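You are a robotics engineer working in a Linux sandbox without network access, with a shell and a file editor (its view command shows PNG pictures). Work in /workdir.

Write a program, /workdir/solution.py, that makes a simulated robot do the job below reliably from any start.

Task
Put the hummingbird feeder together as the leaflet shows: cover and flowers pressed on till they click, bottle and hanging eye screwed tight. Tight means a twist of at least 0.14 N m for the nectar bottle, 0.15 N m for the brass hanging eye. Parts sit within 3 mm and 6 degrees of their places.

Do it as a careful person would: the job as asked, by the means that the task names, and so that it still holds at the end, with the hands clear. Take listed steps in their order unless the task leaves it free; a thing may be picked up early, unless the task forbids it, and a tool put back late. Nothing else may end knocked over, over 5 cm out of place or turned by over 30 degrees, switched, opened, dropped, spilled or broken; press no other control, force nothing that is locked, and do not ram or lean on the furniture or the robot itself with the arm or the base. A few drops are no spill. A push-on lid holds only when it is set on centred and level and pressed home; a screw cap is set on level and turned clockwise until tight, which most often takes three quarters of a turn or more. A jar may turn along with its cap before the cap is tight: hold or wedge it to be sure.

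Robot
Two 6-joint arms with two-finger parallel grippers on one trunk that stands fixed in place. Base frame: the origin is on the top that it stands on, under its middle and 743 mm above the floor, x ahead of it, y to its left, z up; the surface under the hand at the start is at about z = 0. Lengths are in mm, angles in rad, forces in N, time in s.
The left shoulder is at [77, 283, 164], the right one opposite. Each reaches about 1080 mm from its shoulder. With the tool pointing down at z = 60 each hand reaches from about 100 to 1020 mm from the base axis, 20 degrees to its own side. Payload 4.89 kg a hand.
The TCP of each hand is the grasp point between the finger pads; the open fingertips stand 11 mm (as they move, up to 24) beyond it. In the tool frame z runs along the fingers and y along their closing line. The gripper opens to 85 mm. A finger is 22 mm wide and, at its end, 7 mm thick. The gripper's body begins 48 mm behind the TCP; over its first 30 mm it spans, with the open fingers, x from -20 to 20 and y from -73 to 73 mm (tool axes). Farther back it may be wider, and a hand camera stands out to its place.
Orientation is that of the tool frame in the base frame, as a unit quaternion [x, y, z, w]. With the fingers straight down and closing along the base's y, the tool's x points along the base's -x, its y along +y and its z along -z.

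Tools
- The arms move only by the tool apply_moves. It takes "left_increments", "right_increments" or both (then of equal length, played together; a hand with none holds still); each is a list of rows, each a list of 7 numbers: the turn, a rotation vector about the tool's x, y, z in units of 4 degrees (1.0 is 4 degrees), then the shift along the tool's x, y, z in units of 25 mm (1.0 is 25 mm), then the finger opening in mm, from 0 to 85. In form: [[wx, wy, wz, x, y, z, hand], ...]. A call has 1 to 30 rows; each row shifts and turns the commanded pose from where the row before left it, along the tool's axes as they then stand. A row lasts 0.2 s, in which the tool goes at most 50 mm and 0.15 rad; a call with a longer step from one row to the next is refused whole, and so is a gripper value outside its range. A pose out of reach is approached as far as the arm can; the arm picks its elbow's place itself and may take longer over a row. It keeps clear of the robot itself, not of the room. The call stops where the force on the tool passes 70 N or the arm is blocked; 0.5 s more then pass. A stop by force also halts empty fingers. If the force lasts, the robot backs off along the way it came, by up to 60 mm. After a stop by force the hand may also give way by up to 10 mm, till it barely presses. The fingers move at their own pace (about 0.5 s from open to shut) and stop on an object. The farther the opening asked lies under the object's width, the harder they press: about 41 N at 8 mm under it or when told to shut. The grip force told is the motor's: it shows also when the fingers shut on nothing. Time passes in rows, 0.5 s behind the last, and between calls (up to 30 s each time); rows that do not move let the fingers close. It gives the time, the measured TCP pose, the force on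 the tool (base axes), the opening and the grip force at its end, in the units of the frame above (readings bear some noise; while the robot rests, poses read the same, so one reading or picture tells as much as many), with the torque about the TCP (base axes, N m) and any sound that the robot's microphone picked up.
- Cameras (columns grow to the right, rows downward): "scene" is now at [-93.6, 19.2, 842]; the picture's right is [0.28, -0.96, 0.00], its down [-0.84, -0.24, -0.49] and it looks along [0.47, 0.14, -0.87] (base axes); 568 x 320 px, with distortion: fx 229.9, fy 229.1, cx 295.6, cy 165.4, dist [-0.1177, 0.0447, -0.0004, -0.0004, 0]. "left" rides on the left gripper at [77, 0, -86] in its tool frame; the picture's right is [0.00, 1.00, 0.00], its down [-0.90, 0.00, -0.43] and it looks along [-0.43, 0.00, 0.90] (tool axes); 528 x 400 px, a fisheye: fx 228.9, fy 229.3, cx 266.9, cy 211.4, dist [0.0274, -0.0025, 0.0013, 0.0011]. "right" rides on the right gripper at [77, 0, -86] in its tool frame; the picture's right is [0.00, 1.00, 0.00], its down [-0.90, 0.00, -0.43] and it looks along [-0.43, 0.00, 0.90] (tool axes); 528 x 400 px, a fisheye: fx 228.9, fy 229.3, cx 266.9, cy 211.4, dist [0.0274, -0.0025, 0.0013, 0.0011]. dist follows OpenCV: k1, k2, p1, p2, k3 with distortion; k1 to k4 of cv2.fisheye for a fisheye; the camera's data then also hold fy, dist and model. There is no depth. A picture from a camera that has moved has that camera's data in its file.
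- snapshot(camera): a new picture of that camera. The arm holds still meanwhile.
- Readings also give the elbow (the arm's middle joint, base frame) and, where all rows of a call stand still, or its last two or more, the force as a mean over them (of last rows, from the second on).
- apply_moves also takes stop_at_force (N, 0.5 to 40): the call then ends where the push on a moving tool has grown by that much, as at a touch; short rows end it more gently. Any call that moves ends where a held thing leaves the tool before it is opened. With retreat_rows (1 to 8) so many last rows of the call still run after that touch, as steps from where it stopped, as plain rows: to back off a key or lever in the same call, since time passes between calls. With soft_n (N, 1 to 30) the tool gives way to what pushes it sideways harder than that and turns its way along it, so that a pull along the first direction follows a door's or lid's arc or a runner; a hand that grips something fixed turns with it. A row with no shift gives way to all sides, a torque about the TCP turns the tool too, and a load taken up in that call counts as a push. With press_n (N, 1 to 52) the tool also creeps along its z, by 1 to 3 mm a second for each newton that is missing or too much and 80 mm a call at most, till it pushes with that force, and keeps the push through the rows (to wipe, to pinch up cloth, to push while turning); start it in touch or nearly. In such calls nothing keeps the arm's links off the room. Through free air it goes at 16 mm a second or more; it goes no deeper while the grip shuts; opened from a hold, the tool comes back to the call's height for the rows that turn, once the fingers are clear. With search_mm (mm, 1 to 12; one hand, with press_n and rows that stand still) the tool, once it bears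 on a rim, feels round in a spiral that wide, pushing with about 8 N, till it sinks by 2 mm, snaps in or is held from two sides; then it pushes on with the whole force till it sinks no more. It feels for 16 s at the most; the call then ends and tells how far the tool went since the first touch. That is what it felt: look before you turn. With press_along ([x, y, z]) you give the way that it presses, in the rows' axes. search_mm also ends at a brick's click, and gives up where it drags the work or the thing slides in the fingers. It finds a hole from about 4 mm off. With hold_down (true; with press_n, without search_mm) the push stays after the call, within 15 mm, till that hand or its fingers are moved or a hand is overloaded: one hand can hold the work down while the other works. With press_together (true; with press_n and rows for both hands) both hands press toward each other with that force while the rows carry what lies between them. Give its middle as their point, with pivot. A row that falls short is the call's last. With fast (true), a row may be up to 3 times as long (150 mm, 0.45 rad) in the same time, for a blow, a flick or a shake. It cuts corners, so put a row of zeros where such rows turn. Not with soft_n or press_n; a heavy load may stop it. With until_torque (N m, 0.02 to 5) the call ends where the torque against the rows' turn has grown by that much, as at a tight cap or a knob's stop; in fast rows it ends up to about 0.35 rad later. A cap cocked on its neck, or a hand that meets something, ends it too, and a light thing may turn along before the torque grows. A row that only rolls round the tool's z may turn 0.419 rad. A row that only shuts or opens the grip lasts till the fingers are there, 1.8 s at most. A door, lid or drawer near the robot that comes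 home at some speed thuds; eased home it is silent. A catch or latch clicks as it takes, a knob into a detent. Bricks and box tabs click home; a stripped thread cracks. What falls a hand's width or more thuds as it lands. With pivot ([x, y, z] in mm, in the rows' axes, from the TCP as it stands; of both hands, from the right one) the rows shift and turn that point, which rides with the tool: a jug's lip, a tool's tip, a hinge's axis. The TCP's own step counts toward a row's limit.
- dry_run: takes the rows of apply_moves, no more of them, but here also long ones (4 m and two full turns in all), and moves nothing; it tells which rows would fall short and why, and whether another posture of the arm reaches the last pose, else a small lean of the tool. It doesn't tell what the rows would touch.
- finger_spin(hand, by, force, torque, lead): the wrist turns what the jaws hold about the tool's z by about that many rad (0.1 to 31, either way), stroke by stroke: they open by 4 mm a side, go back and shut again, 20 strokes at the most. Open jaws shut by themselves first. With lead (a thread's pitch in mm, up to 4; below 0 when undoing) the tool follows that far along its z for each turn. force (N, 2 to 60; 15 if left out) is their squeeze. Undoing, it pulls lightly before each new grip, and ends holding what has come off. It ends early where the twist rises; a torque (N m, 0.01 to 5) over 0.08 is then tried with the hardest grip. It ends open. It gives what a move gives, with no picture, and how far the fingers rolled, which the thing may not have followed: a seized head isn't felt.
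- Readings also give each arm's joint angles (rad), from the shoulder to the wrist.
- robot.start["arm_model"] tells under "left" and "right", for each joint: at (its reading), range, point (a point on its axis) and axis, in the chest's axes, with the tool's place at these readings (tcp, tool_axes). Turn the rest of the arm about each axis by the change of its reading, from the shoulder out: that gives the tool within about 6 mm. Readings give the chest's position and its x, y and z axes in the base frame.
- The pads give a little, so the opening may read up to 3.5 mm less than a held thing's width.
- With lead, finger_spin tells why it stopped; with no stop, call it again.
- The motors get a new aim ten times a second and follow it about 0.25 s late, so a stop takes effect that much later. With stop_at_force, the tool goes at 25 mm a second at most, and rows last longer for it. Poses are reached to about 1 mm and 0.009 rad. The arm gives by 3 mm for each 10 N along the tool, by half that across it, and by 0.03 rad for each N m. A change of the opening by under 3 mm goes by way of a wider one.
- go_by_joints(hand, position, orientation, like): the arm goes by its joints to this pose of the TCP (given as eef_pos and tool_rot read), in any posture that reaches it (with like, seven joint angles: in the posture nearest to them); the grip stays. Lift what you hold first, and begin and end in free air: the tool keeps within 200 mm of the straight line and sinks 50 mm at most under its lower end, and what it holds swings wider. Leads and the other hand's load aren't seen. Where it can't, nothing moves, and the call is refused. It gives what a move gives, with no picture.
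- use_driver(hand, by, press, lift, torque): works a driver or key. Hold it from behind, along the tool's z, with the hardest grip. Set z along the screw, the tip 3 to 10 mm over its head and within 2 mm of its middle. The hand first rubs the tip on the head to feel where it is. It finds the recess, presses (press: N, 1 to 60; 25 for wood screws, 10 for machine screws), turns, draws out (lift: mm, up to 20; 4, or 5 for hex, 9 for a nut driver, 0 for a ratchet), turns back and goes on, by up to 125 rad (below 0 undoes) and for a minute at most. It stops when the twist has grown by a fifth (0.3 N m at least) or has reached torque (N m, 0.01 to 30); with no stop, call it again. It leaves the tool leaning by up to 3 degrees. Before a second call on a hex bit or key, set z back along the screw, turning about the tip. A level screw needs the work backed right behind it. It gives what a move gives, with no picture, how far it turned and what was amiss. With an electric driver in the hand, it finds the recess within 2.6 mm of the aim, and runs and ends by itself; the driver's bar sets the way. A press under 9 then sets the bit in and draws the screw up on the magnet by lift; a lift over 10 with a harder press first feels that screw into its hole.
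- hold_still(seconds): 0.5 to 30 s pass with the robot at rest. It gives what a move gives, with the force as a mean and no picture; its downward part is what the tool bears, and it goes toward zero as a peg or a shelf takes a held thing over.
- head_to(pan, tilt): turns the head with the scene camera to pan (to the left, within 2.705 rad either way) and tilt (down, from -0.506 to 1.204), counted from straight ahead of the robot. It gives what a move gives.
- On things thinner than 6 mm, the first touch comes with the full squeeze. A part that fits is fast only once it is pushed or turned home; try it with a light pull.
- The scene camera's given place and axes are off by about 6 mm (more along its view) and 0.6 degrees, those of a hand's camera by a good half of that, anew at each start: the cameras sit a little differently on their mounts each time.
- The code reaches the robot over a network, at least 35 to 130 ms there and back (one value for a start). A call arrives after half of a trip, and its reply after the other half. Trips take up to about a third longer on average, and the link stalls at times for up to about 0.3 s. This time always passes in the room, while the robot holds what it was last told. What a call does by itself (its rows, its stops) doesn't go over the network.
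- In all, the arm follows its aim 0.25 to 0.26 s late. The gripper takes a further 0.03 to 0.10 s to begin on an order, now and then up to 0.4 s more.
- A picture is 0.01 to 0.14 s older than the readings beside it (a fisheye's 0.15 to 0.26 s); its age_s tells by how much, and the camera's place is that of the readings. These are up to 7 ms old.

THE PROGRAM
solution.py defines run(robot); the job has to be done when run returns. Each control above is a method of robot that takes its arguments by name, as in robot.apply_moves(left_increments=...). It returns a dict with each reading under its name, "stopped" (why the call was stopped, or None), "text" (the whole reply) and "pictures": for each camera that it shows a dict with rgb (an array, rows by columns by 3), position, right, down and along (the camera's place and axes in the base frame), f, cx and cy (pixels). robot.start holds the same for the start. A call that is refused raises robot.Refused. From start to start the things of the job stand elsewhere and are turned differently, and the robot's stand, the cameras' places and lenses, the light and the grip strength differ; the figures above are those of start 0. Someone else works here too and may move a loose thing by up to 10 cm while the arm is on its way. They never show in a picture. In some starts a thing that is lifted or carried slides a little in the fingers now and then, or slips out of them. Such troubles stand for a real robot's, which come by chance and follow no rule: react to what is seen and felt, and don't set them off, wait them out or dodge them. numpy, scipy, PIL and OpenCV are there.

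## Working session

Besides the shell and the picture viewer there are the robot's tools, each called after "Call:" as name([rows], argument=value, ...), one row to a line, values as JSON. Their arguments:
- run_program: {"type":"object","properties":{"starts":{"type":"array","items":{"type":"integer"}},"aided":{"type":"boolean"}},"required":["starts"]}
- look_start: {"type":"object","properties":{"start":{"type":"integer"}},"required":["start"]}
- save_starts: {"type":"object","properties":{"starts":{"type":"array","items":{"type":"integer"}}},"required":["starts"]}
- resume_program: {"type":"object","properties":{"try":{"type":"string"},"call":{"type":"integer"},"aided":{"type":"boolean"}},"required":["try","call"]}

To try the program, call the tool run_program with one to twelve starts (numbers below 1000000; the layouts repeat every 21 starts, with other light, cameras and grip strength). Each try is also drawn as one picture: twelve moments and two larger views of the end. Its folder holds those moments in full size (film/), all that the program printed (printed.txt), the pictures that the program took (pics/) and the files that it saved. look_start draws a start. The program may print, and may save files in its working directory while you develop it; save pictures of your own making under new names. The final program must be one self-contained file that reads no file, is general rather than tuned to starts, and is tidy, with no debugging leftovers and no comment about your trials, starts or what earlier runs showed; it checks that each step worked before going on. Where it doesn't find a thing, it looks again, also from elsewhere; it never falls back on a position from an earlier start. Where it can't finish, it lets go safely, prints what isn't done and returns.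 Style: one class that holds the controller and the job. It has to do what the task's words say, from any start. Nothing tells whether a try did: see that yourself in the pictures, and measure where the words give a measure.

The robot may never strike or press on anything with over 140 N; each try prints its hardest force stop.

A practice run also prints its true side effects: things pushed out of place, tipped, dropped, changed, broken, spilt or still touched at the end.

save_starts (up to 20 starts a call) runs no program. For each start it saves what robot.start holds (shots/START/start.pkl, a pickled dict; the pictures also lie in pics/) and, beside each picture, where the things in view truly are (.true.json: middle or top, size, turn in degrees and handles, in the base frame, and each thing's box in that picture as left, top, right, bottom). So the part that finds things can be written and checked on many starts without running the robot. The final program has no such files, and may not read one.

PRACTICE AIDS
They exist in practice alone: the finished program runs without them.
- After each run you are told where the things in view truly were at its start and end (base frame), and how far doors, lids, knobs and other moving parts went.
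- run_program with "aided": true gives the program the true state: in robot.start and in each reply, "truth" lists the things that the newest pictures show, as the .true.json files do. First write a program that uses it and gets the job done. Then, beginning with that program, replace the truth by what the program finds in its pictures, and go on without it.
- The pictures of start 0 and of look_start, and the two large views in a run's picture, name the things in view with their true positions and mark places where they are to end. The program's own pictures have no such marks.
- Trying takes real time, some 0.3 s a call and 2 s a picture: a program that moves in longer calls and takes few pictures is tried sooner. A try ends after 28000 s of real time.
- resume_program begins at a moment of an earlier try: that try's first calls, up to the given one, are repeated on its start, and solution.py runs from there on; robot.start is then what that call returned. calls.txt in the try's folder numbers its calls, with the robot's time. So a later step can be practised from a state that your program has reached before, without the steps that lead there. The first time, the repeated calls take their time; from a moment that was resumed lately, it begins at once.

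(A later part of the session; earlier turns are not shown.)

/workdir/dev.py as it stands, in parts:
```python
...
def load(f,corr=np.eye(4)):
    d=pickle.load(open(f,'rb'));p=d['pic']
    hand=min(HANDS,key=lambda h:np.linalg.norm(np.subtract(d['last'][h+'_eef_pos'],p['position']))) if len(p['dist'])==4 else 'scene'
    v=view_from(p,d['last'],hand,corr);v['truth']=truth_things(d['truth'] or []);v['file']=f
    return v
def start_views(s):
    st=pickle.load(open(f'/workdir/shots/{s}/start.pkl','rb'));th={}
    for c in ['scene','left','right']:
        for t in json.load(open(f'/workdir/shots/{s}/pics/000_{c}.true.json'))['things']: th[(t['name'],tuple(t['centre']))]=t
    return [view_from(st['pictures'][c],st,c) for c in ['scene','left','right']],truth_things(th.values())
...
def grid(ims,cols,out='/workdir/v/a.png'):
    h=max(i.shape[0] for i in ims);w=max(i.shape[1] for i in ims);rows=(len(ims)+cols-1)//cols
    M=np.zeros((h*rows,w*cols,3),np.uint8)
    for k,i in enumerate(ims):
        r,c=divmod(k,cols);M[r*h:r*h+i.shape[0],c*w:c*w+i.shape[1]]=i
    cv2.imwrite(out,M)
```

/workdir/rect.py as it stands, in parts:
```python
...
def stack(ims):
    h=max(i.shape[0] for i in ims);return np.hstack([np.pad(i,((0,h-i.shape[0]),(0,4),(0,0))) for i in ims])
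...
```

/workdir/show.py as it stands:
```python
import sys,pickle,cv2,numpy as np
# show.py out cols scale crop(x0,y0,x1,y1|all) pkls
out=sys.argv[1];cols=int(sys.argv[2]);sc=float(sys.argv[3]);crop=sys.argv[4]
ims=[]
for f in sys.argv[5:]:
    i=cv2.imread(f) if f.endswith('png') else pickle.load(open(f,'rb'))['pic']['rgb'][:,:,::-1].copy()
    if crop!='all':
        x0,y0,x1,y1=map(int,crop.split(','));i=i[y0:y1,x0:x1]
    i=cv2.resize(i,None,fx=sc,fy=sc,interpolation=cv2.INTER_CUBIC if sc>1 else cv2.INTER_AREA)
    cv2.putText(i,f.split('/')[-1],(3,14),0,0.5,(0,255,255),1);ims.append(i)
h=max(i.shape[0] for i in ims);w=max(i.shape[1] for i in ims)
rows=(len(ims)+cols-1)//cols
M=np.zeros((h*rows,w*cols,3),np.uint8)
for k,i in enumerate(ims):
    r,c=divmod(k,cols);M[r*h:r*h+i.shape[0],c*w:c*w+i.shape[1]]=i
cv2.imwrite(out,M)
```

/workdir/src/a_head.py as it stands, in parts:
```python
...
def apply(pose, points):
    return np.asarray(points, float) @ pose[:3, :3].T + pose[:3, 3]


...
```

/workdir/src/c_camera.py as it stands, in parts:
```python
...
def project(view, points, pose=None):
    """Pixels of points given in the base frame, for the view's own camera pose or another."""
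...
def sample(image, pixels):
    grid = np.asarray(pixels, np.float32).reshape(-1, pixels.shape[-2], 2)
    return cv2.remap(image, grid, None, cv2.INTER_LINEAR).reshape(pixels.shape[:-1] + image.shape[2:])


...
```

View /workdir/v/a.png

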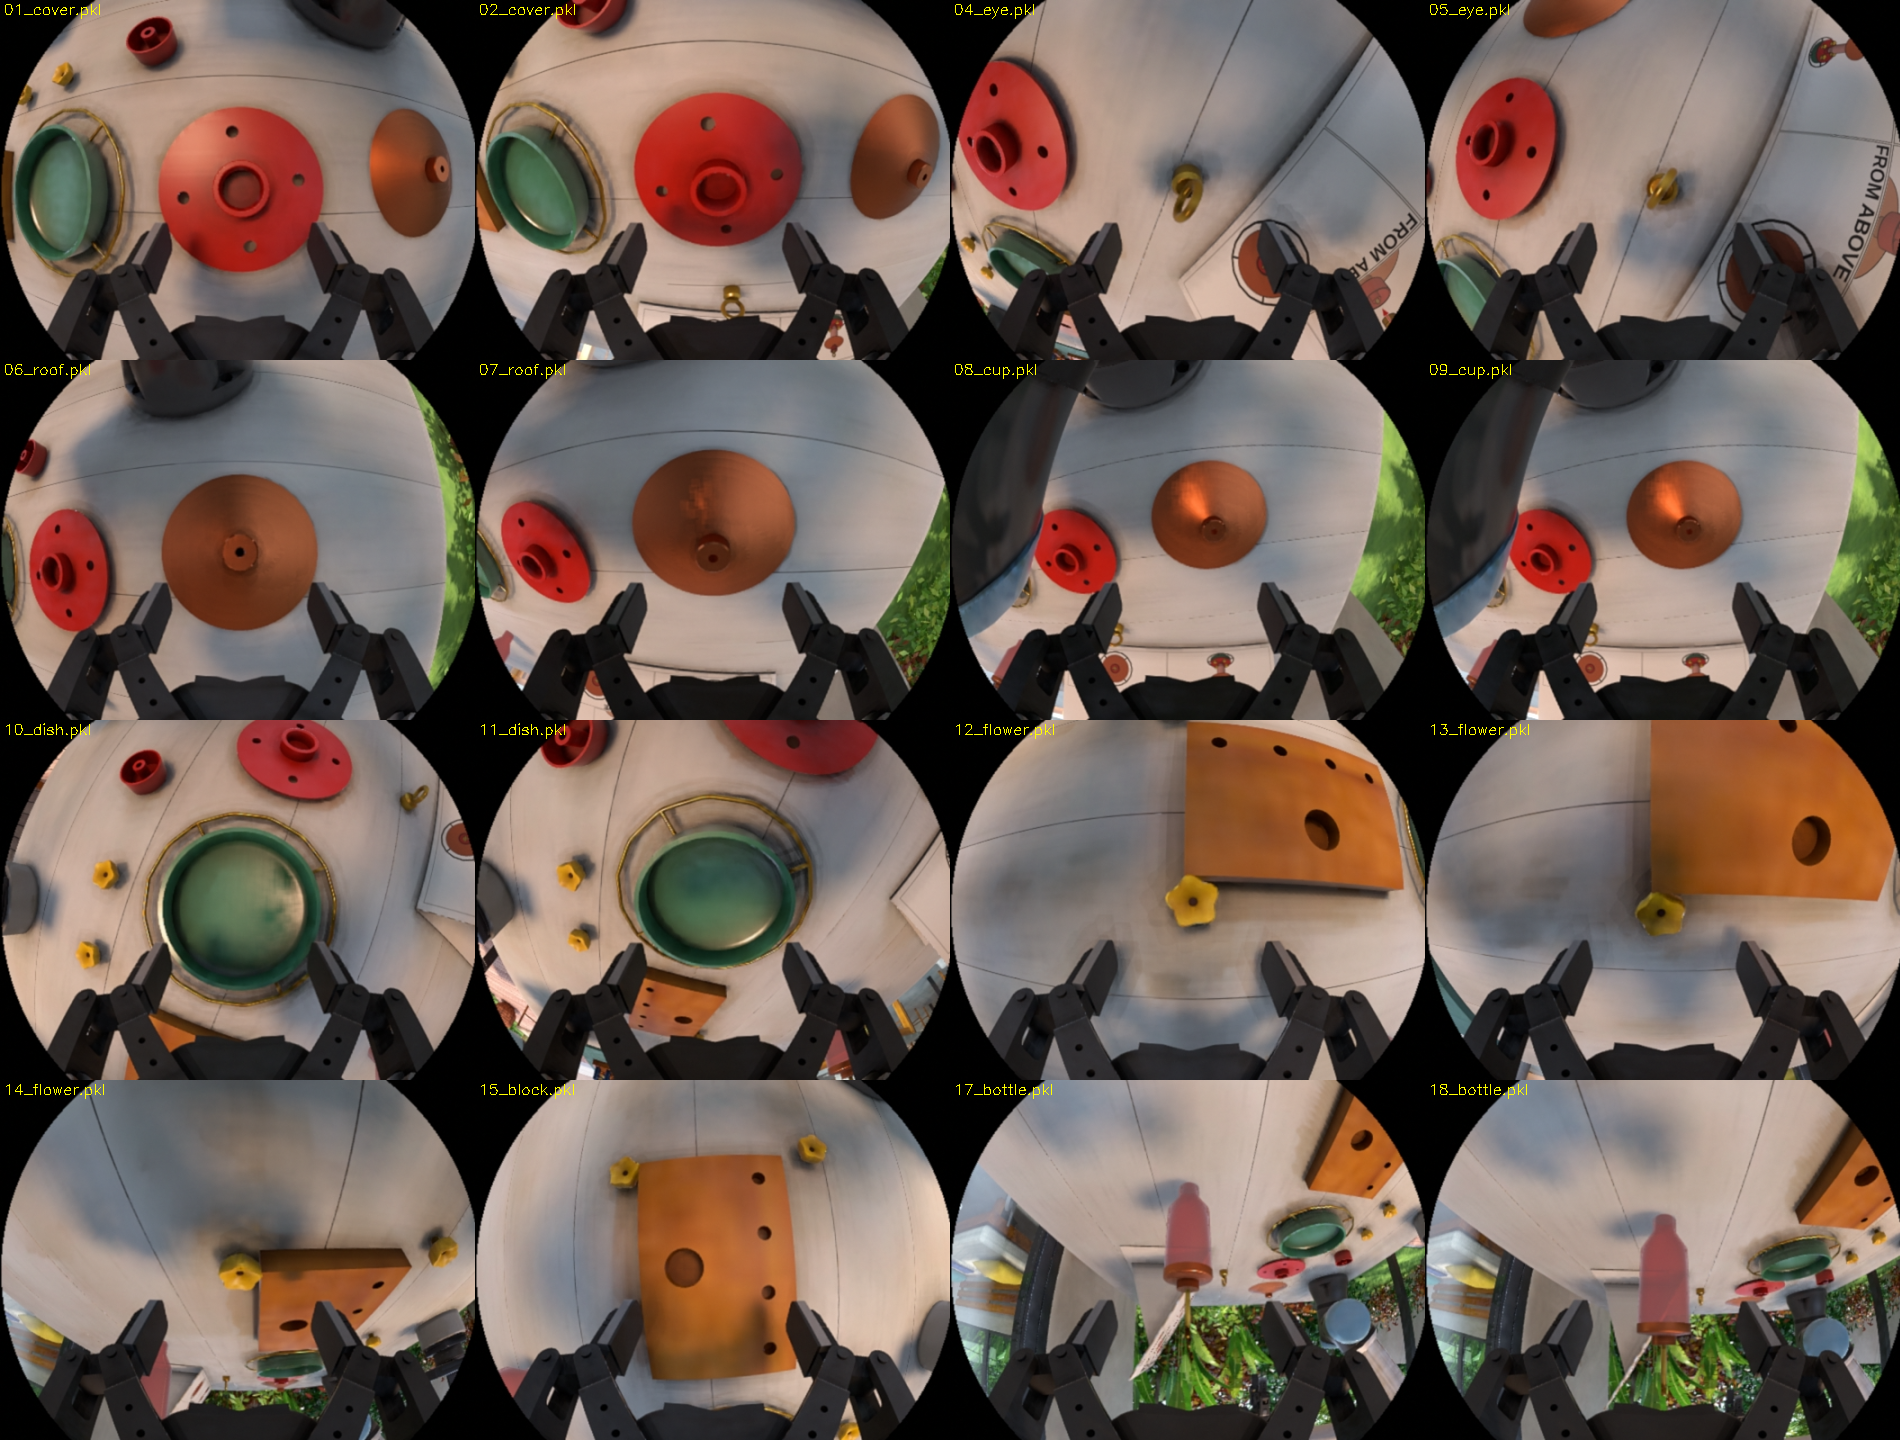

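View /workdir/v/b.png

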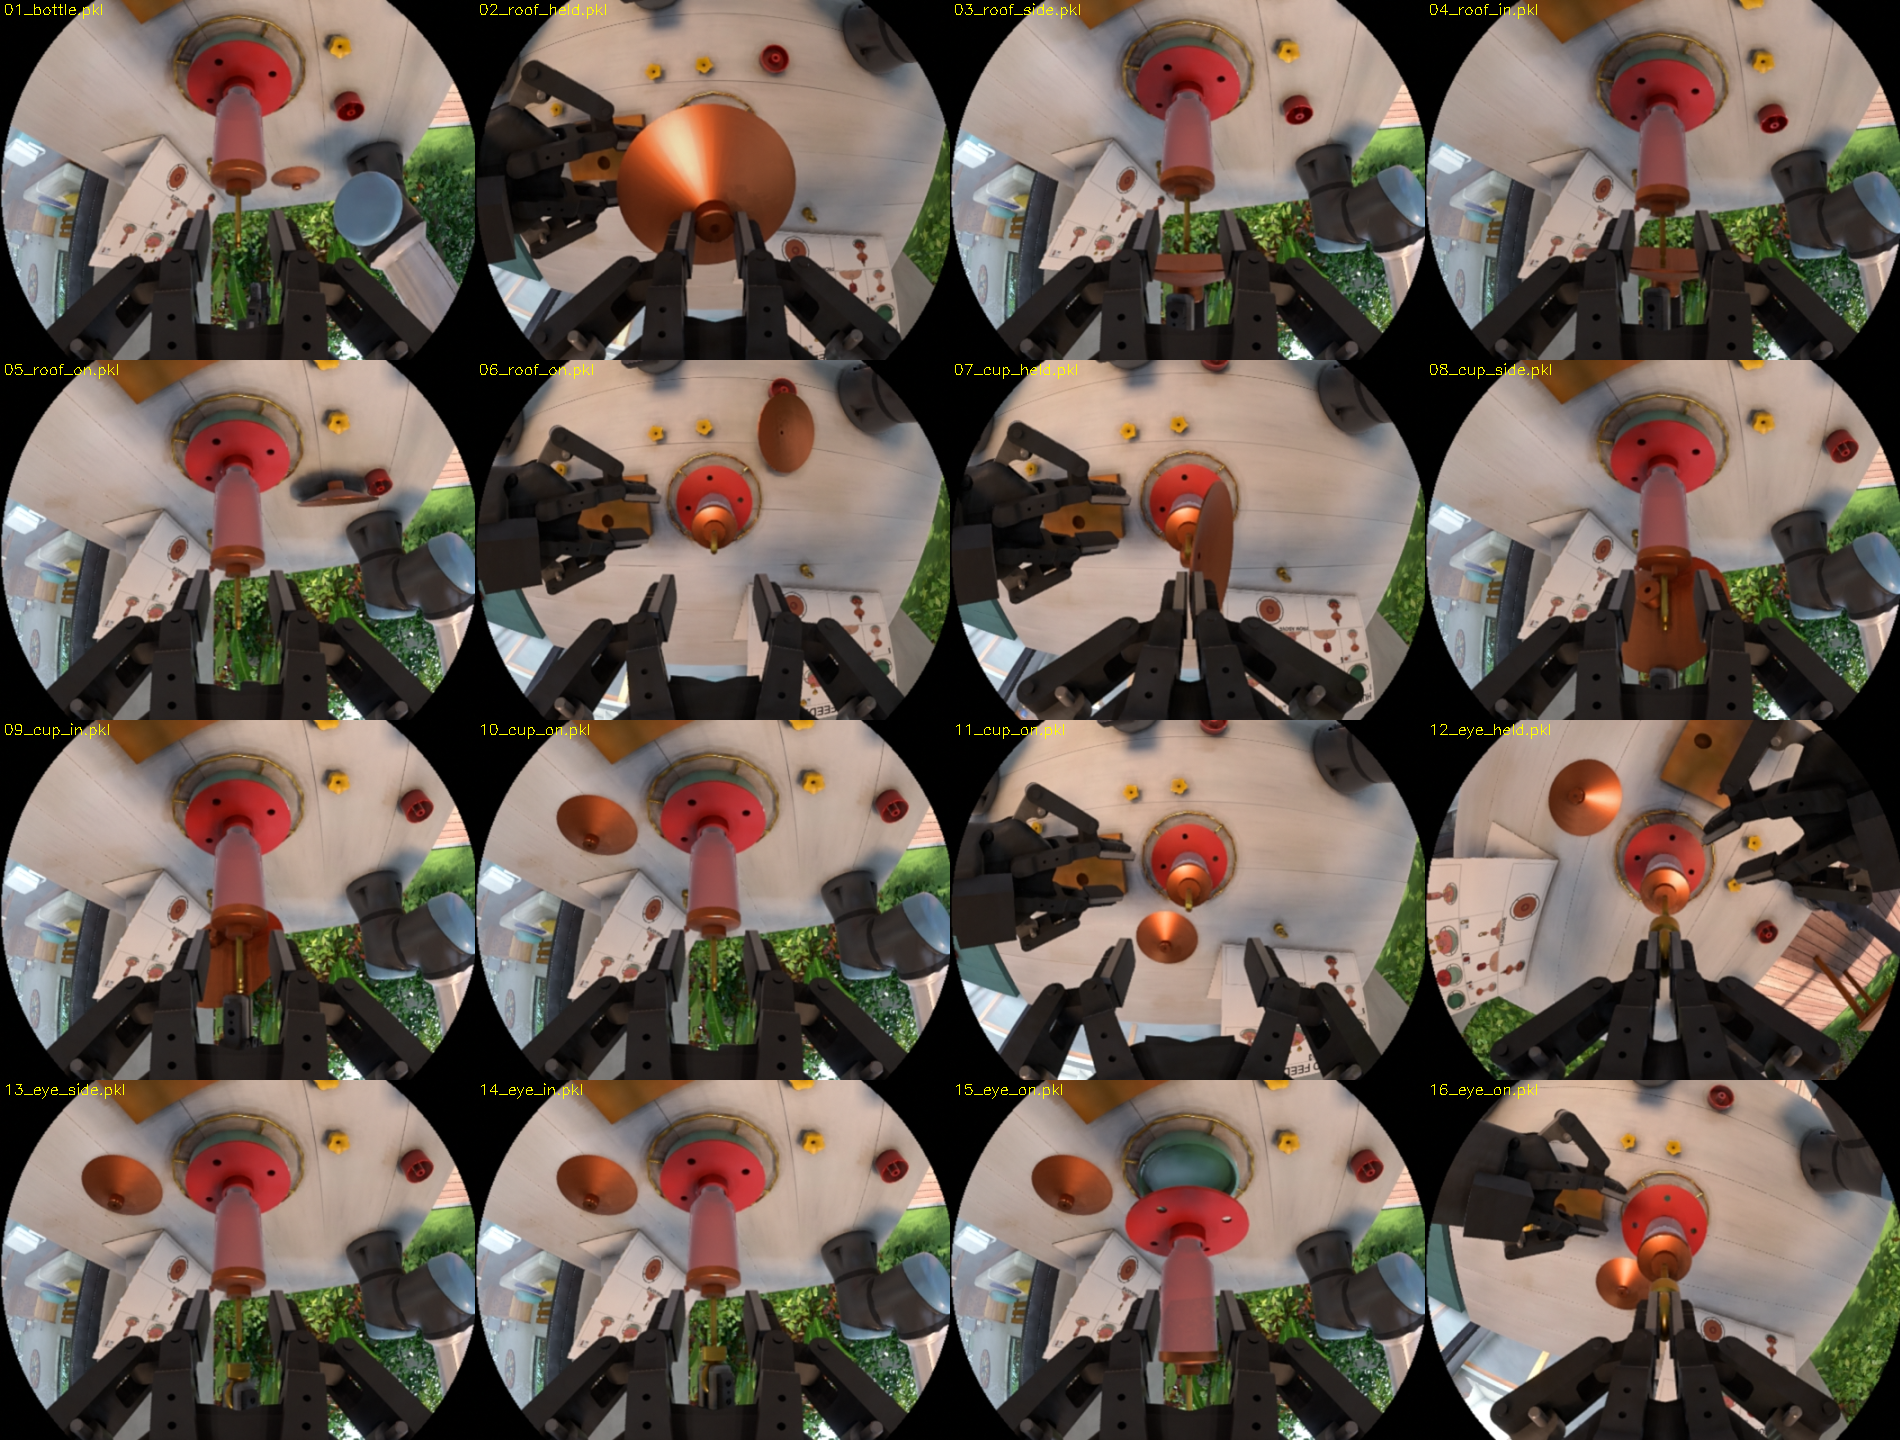

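```bash
cd /workdir; cat > t1.py <<'E'
exec(open('/workdir/dev.py').read())
def face(pose,u,z): return apply(pose,np.stack([u,-LEAFLET[1]*(1-z/LEAFLET[2]),z],-1))
U,Z=np.meshgrid(np.arange(-230,230,1.),np.arange(280,-10,-1.))
ims=[]
for f in sorted(glob.glob('runs/004_start0/*.pkl'))[:2]:
    v=load(f);L=[t for t in start_views(0)[1] if t['kind']=='leaflet'][0]
    ims.append(np.clip(sample(v['rgb'],project(v,face(L['pose'],U,Z))),0,255)[:,:,::-1].astype(np.uint8))
for s in [2,3,4,6,7,8,9,10,12,16,17,19,20,25]:
    vs,th=start_views(s);L=[t for t in th if t['kind']=='leaflet']
    if not L: continue
    v=vs[0]
    ims.append(np.clip(sample(v['rgb'],project(v,face(L[0]['pose'],U,Z))),0,255)[:,:,::-1].astype(np.uint8))
grid(ims[:12],4)
E
python3 t1.py; ls runs/004_start0 runs/012_start15
```

```text
runs/004_start0:
01_left.pkl
02_left.pkl
03_left.pkl
04_left.pkl
05_left.pkl
calls.txt
film
film.png
pics
printed.txt
solution.py

runs/012_start15:
01_mast.pkl
02_mast.pkl
03_room.pkl
04_room.pkl
05_scene.pkl
06_scene.pkl
calls.txt
film
film.png
pics
printed.txt
solution.py
```

View /workdir/v/a.png

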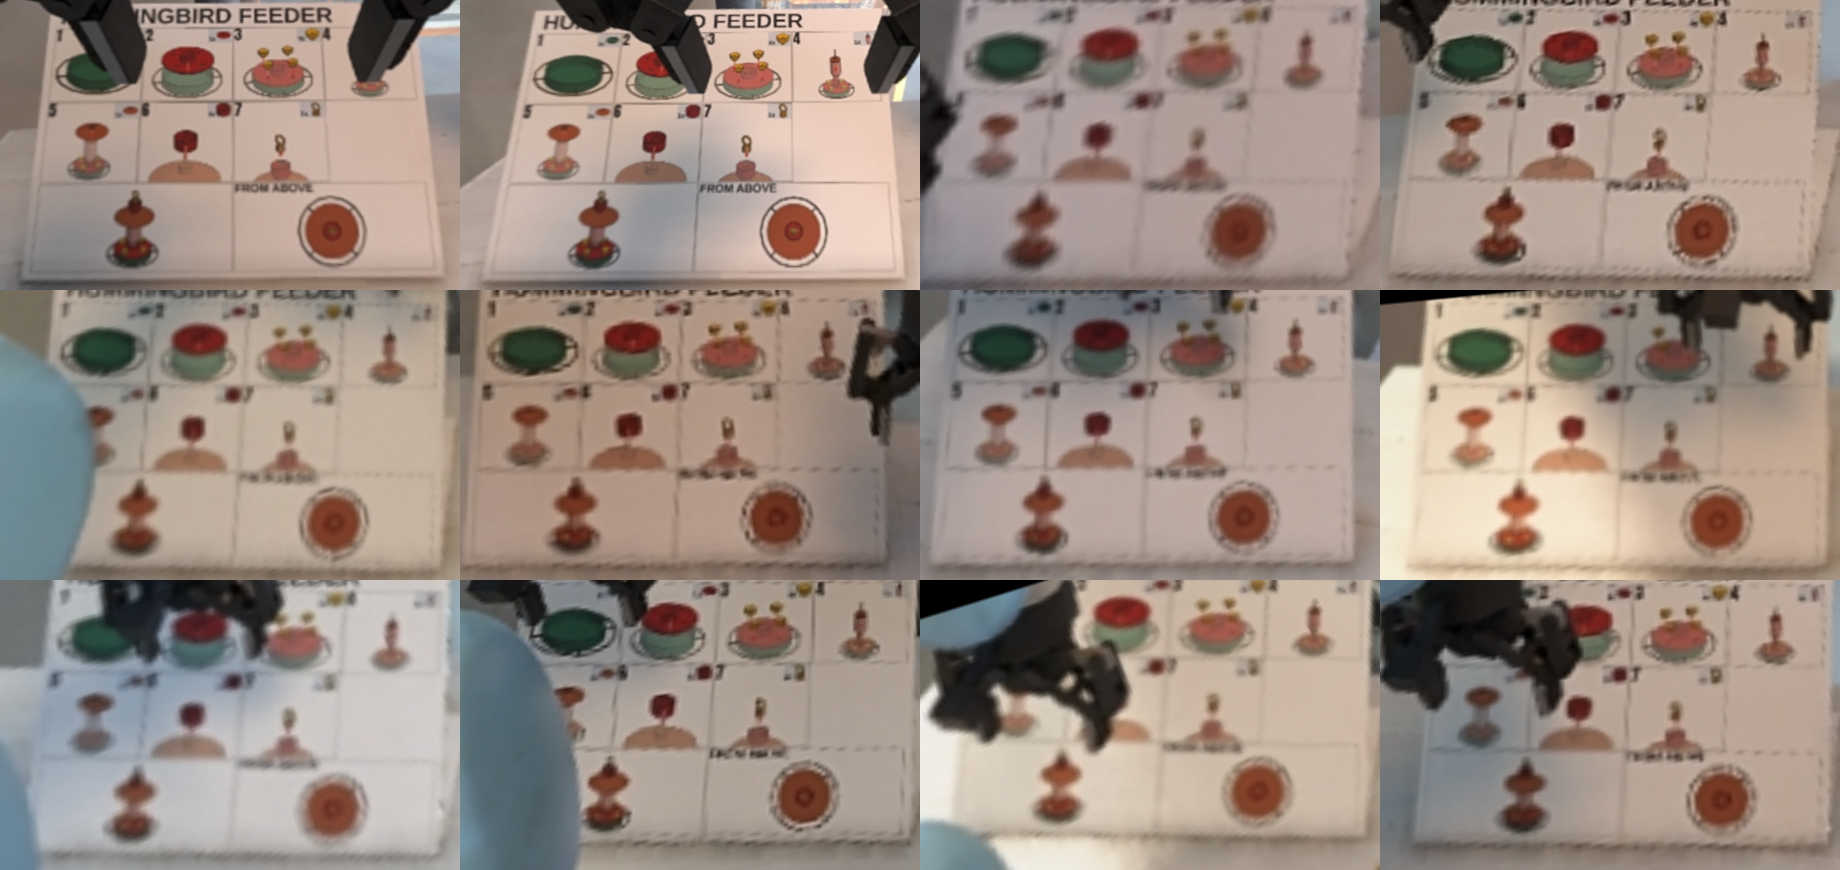

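```bash
cd /workdir; cat > t1.py <<'E'
exec(open('/workdir/dev.py').read())
U,Z=np.meshgrid(np.arange(-230,230,1.),np.arange(280,-10,-1.))
def rect(v,pose,y0,sl): return np.clip(sample(v['rgb'],project(v,apply(pose,np.stack([U,y0+sl*Z,Z],-1)))),0,255)[:,:,::-1].astype(np.uint8)
L0=[t for t in start_views(0)[1] if t['kind']=='leaflet'][0]
V=[(load(f),L0['pose']) for f in sorted(glob.glob('runs/004_start0/*.pkl'))[:2]]
for s in [3,6,7,8,16]:
    vs,th=start_views(s);V.append((vs[0],[t for t in th if t['kind']=='leaflet'][0]['pose']))
best=[]
for y0 in np.arange(-104,-88,2):
  for sl in np.arange(.4,.64,.02):
    I=[cv2.GaussianBlur(cv2.cvtColor(rect(v,p,y0,sl),cv2.COLOR_BGR2HSV)[:,:,1].astype(float),(0,0),2)[60:270,70:400] for v,p in V]
    I=[(i-i.mean())/i.std() for i in I];best.append((np.mean([(I[1]*i).mean() for i in I[2:]]),y0,sl))
best.sort();print(best[-3:]);_,y0,sl=best[-1]
ims=[cv2.resize(rect(v,p,y0,sl),None,fx=2,fy=2) for v,p in (V[1],V[2])]
for i in ims:
    for u in range(-200,201,50):cv2.line(i,(2*(u+230),0),(2*(u+230),580),(255,0,0));cv2.putText(i,str(u),(2*(u+230),575),0,.5,(255,0,0))
    for z in range(0,280,50):cv2.line(i,(0,2*(280-z)),(920,2*(280-z)),(255,0,0));cv2.putText(i,str(z),(0,2*(280-z)),0,.5,(255,0,0))
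grid(ims,2)
E
python3 t1.py; python3 show.py v/b.png 3 1 all runs/012_start15/*.pkl
```

```text
[(np.float64(0.5316124344001403), np.int64(-100), np.float64(0.6200000000000002)), (np.float64(0.5318870254920748), np.int64(-96), np.float64(0.6200000000000002)), (np.float64(0.532040104284252), np.int64(-98), np.float64(0.6200000000000002))]
```

View /workdir/v/a.png

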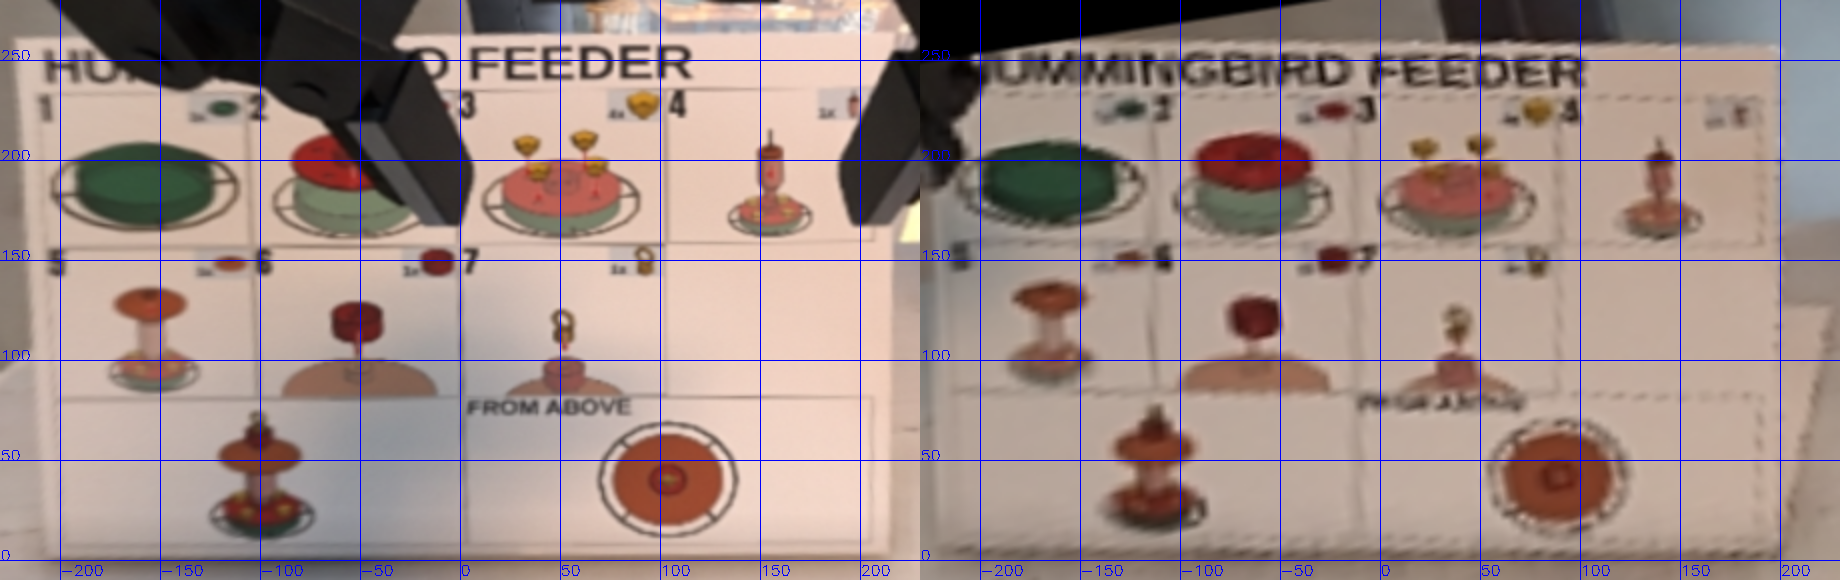

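View /workdir/v/b.png

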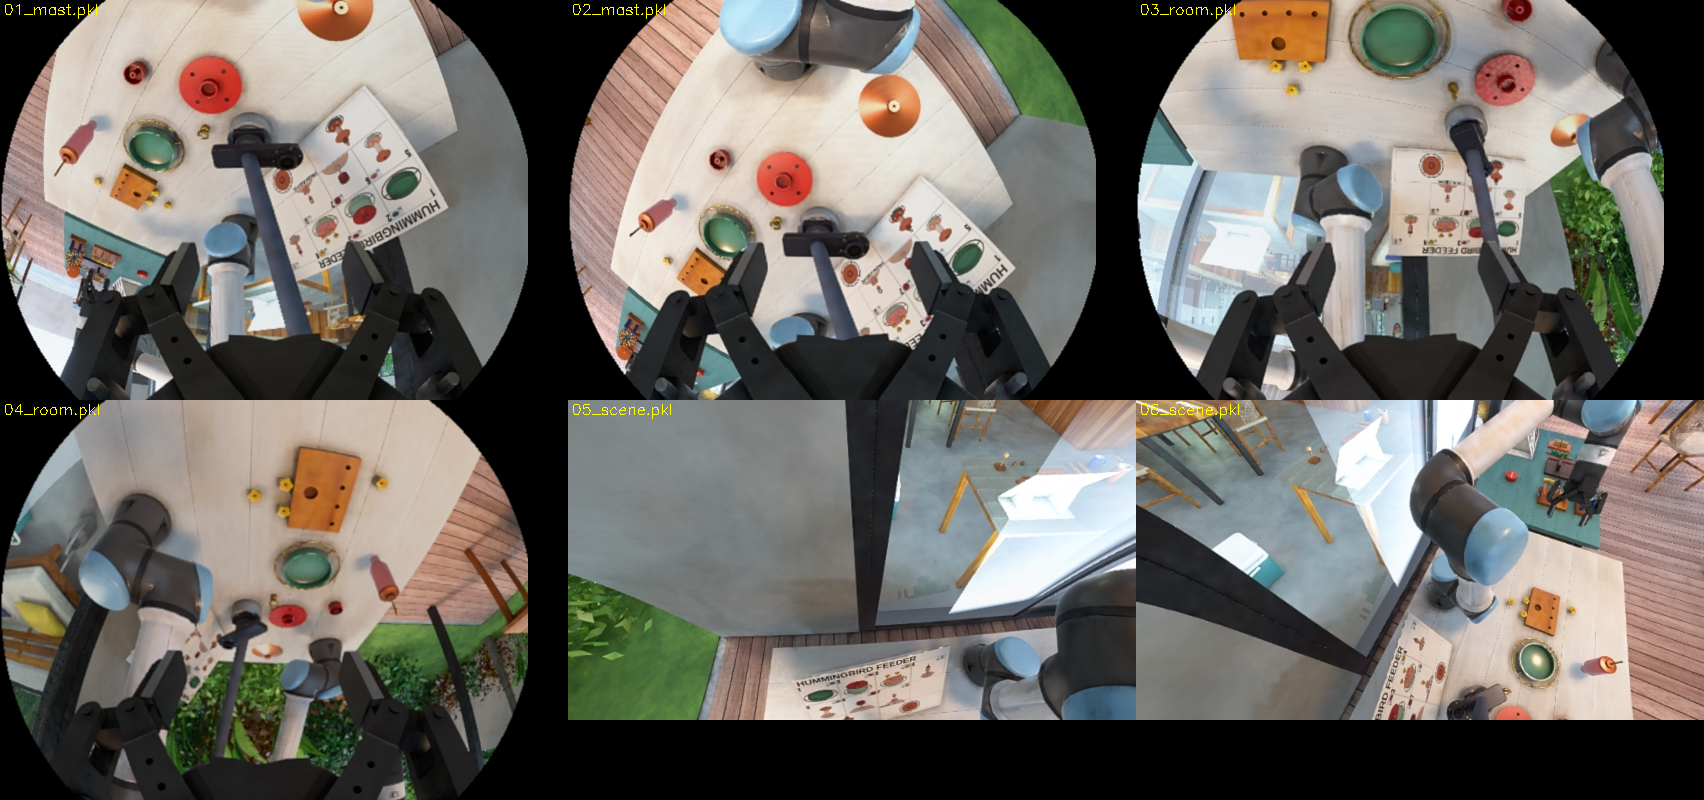

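```bash
cd /workdir; cat drytest.py; sed -n 1,12p runs/019_start0/calls.txt | cut -c1-250; python3 - <<'E'
import pickle
s=pickle.load(open('/workdir/shots/0/start.pkl','rb'))
print(list(s.keys()));print(s['arm_model']['left']);print(s['text'][-600:])
d=pickle.load(open('/workdir/runs/019_start0/01_bottle.pkl','rb'));print(d['last'].keys(), {k:v for k,v in d['pic'].items() if k!='rgb'})
E
ls runs/019_start0/pics | wc -l; grep -h -o "heard: [a-z, ]*" runs/*/printed.txt | sort | uniq -c; grep -h -o "'stopped[^']*'" runs/*/printed.txt | cut -c1-110| sort | uniq -c | sort -rn | head
```

```text
import pickle,re
exec(open('src/a_head.py').read()+open('src/d_arm.py').read())
D=pickle.load(open('runs/011_start0/dry.pkl','rb'))
SH={h:np.array([60,420*SIDE[h],164.]) for h in HANDS}
st=pickle.load(open('shots/0/start.pkl','rb'))
for h in HANDS:
    T=frame(st[h+'_eef_pos'],Rotation.from_quat(st[h+'_tool_rot']).as_matrix())[None]
    print(arm_links(SH[h],SIDE[h],T)[0][0,2,3:6],st[h+'_elbow'],roll_of(SH[h],SIDE[h],T),st[h+'_joint angles'],np.abs(poses_with_roll(SH[h],SIDE[h],T[:,:3,3],T[:,:3,2],roll_of(SH[h],SIDE[h],T))-T).max())
res={0:[],1:[],2:[]}
for i,(h,way,t,cur) in enumerate(D):
    o='left' if h=='right' else 'right'
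    p0,p1,R=np.array(way[-2][0],float),np.array(way[-1][0],float),way[-1][1]
    m=re.findall(r'\(row (\d): ([^;]*); short by ([\d.]+) mm and ([\d.]+)',t)
    if m and (int(m[0][0])!=len(way) or 'meet' not in m[0][1]):continue
    short=float(m[0][2]) if m else 0
    T=frame(p1+unit(p0-p1)*short,R)[None]
    L,ex=arm_links(SH[h],SIDE[h],T);Lo,_=arm_links(SH[o],SIDE[o],frame(*cur[o])[None])
    hb=placed_balls(T,hand_balls(85));B=np.concatenate([link_balls(L[:,5:]),hb],1)
    own=capsule_room(B,L[:,:3])[0];ownw=capsule_room(link_balls(L[:,5:]),L[:,:3])[0]
    allb=np.concatenate([link_balls(L[:,2:]),hb],1)
    mast=capsule_room(allb,MAST)[0];oth=capsule_room(allb,Lo[0])[0]
    g=0 if i<160 else 1 if i<280 else 2
    res[g].append((bool(m),round([own,mast,oth][g]),int(T[0,2,3]),bool(ex[0]),short,round(ownw)))
for g in res:
    print(g,'short:',sorted((r[1],r[2])+(() if r[3] else ('X',)) for r in res[g] if r[0]))
    print(g,'ok   :',sorted((r[1],r[2])+(() if r[3] else ('X',)) for r in res[g] if not r[0])[:22])
1 2.4 s apply_moves
2 4.1 s apply_moves
3 5.4 s apply_moves
4 6.2 s apply_moves
5 7.8 s apply_moves
6 8.6 s apply_moves
7 9.4 s apply_moves
8 10.2 s apply_moves
9 11.0 s apply_moves
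10 11.8 s apply_moves
11 12.7 s apply_moves
12 13.5 s apply_moves
['stopped', 'text', 't', 'left_eef_pos', 'left_tool_rot', 'left_wrist_force', 'left_ft_torque', 'left_opening', 'left_grip_force', 'left_joint angles', 'left_elbow', 'right_eef_pos', 'right_tool_rot', 'right_wrist_force', 'right_ft_torque', 'right_opening', 'right_grip_force', 'right_joint angles', 'right_elbow', 'chest position', 'chest axes', 'head pan, tilt', 'pictures', 'arm_model']
{'at': [-0.12427, 0.06597, 0.0, 1.58144, 1.64742, 1.5708, -0.12462], 'range': [[-2.96706, 2.96706], [-1.65806, 1.95477], [0.0, 0.0], [0.03491, 2.86234], [-1.15192, 4.76475], [-2.96706, 2.96706], [-3.05433, 3.05433]], 'point': [[60.0, 420.0, 0.0], [77.1, 283.1, 0.0], [77.1, 283.1, 0.0], [88.7, 416.5, 424.1], [476.5, 464.9, 394.1], [492.3, 338.9, 394.1], [591.5, 351.3, 294.1]], 'axis': [[0.0, 0.0, -1.0], [-0.1239, 0.9923, 0.0], [0.0, 0.0, 0.0], [-0.1239, 0.9923, 0.0], [0.1239, -0.9923, 0.0], [0.9923, 0.1239, 0.0], [0.0, 0.0001, 1.0]], 'slides': [False, False, False, False, False, False, False], 'tcp': [591.5, 351.3, 152.1], 'tool_axes': [[-1.0, 0.0004, 0.0], [0.0004, 1.0, -0.0001], [0.0, -0.0001, -1.0]]}
_torque: [0.0, 0.02, 0.02]
left_opening: 85.3
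left_grip_force: 0.1
left_joint angles: [-0.124, 0.066, 0.0, 1.581, 1.648, 1.571, -0.124]
left_elbow: [87.7, 417.0, 587.8]
right_eef_pos: [551.0, -105.6, 252.2]
right_tool_rot: [0.001, 1.0, 0.0, 0.0]
right_wrist_force: [-0.3, 0.9, 0.5]
right_ft_torque: [-0.02, 0.0, -0.02]
right_opening: 85.2
right_grip_force: 0.0
right_joint angles: [0.339, 0.201, 0.0, 1.592, 1.792, 1.571, 0.339]
right_elbow: [140.7, -384.9, 578.3]
chest position: [0.2, 0.1, 164.1]
chest axes: [[1.0, -0.0004, 0.0], [0.0004, 1.0, 0.0], [0.0, 0.0, 1.0]]
head pan, tilt: [0.281, 1.054]
dict_keys(['stopped', 'text', 't', 'left_eef_pos', 'left_tool_rot', 'left_wrist_force', 'left_mean force', 'left_ft_torque', 'left_opening', 'left_grip_force', 'left_joint angles', 'left_elbow', 'right_eef_pos', 'right_tool_rot', 'right_wrist_force', 'right_mean force', 'right_ft_torque', 'right_opening', 'right_grip_force', 'right_joint angles', 'right_elbow', 'chest position', 'chest axes', 'head pan, tilt', 'truth']) {'position': array([231.4, -71.6, 244.2]), 'right': array([-0.9314,  0.364 ,  0.0013]), 'down': array([0.1347, 0.3414, 0.9302]), 'along': array([ 0.3381,  0.8666, -0.367 ]), 'f': 228.9, 'cx': 266.9, 'cy': 211.4, 'fy': 229.3, 'dist': array([ 0.0274, -0.0025,  0.0013,  0.0011]), 'model': 'fisheye', 'age_s': 0.222}
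144
      4 heard: pop
      5 heard: snap
      1 heard: snap, pop
      2 heard: snap, snap
      2 heard: thud
     14 'stopped'
      1 'stopped in row 1 (left hand): the force on the tool passed its limit at 70 N (the readings are from after the
```

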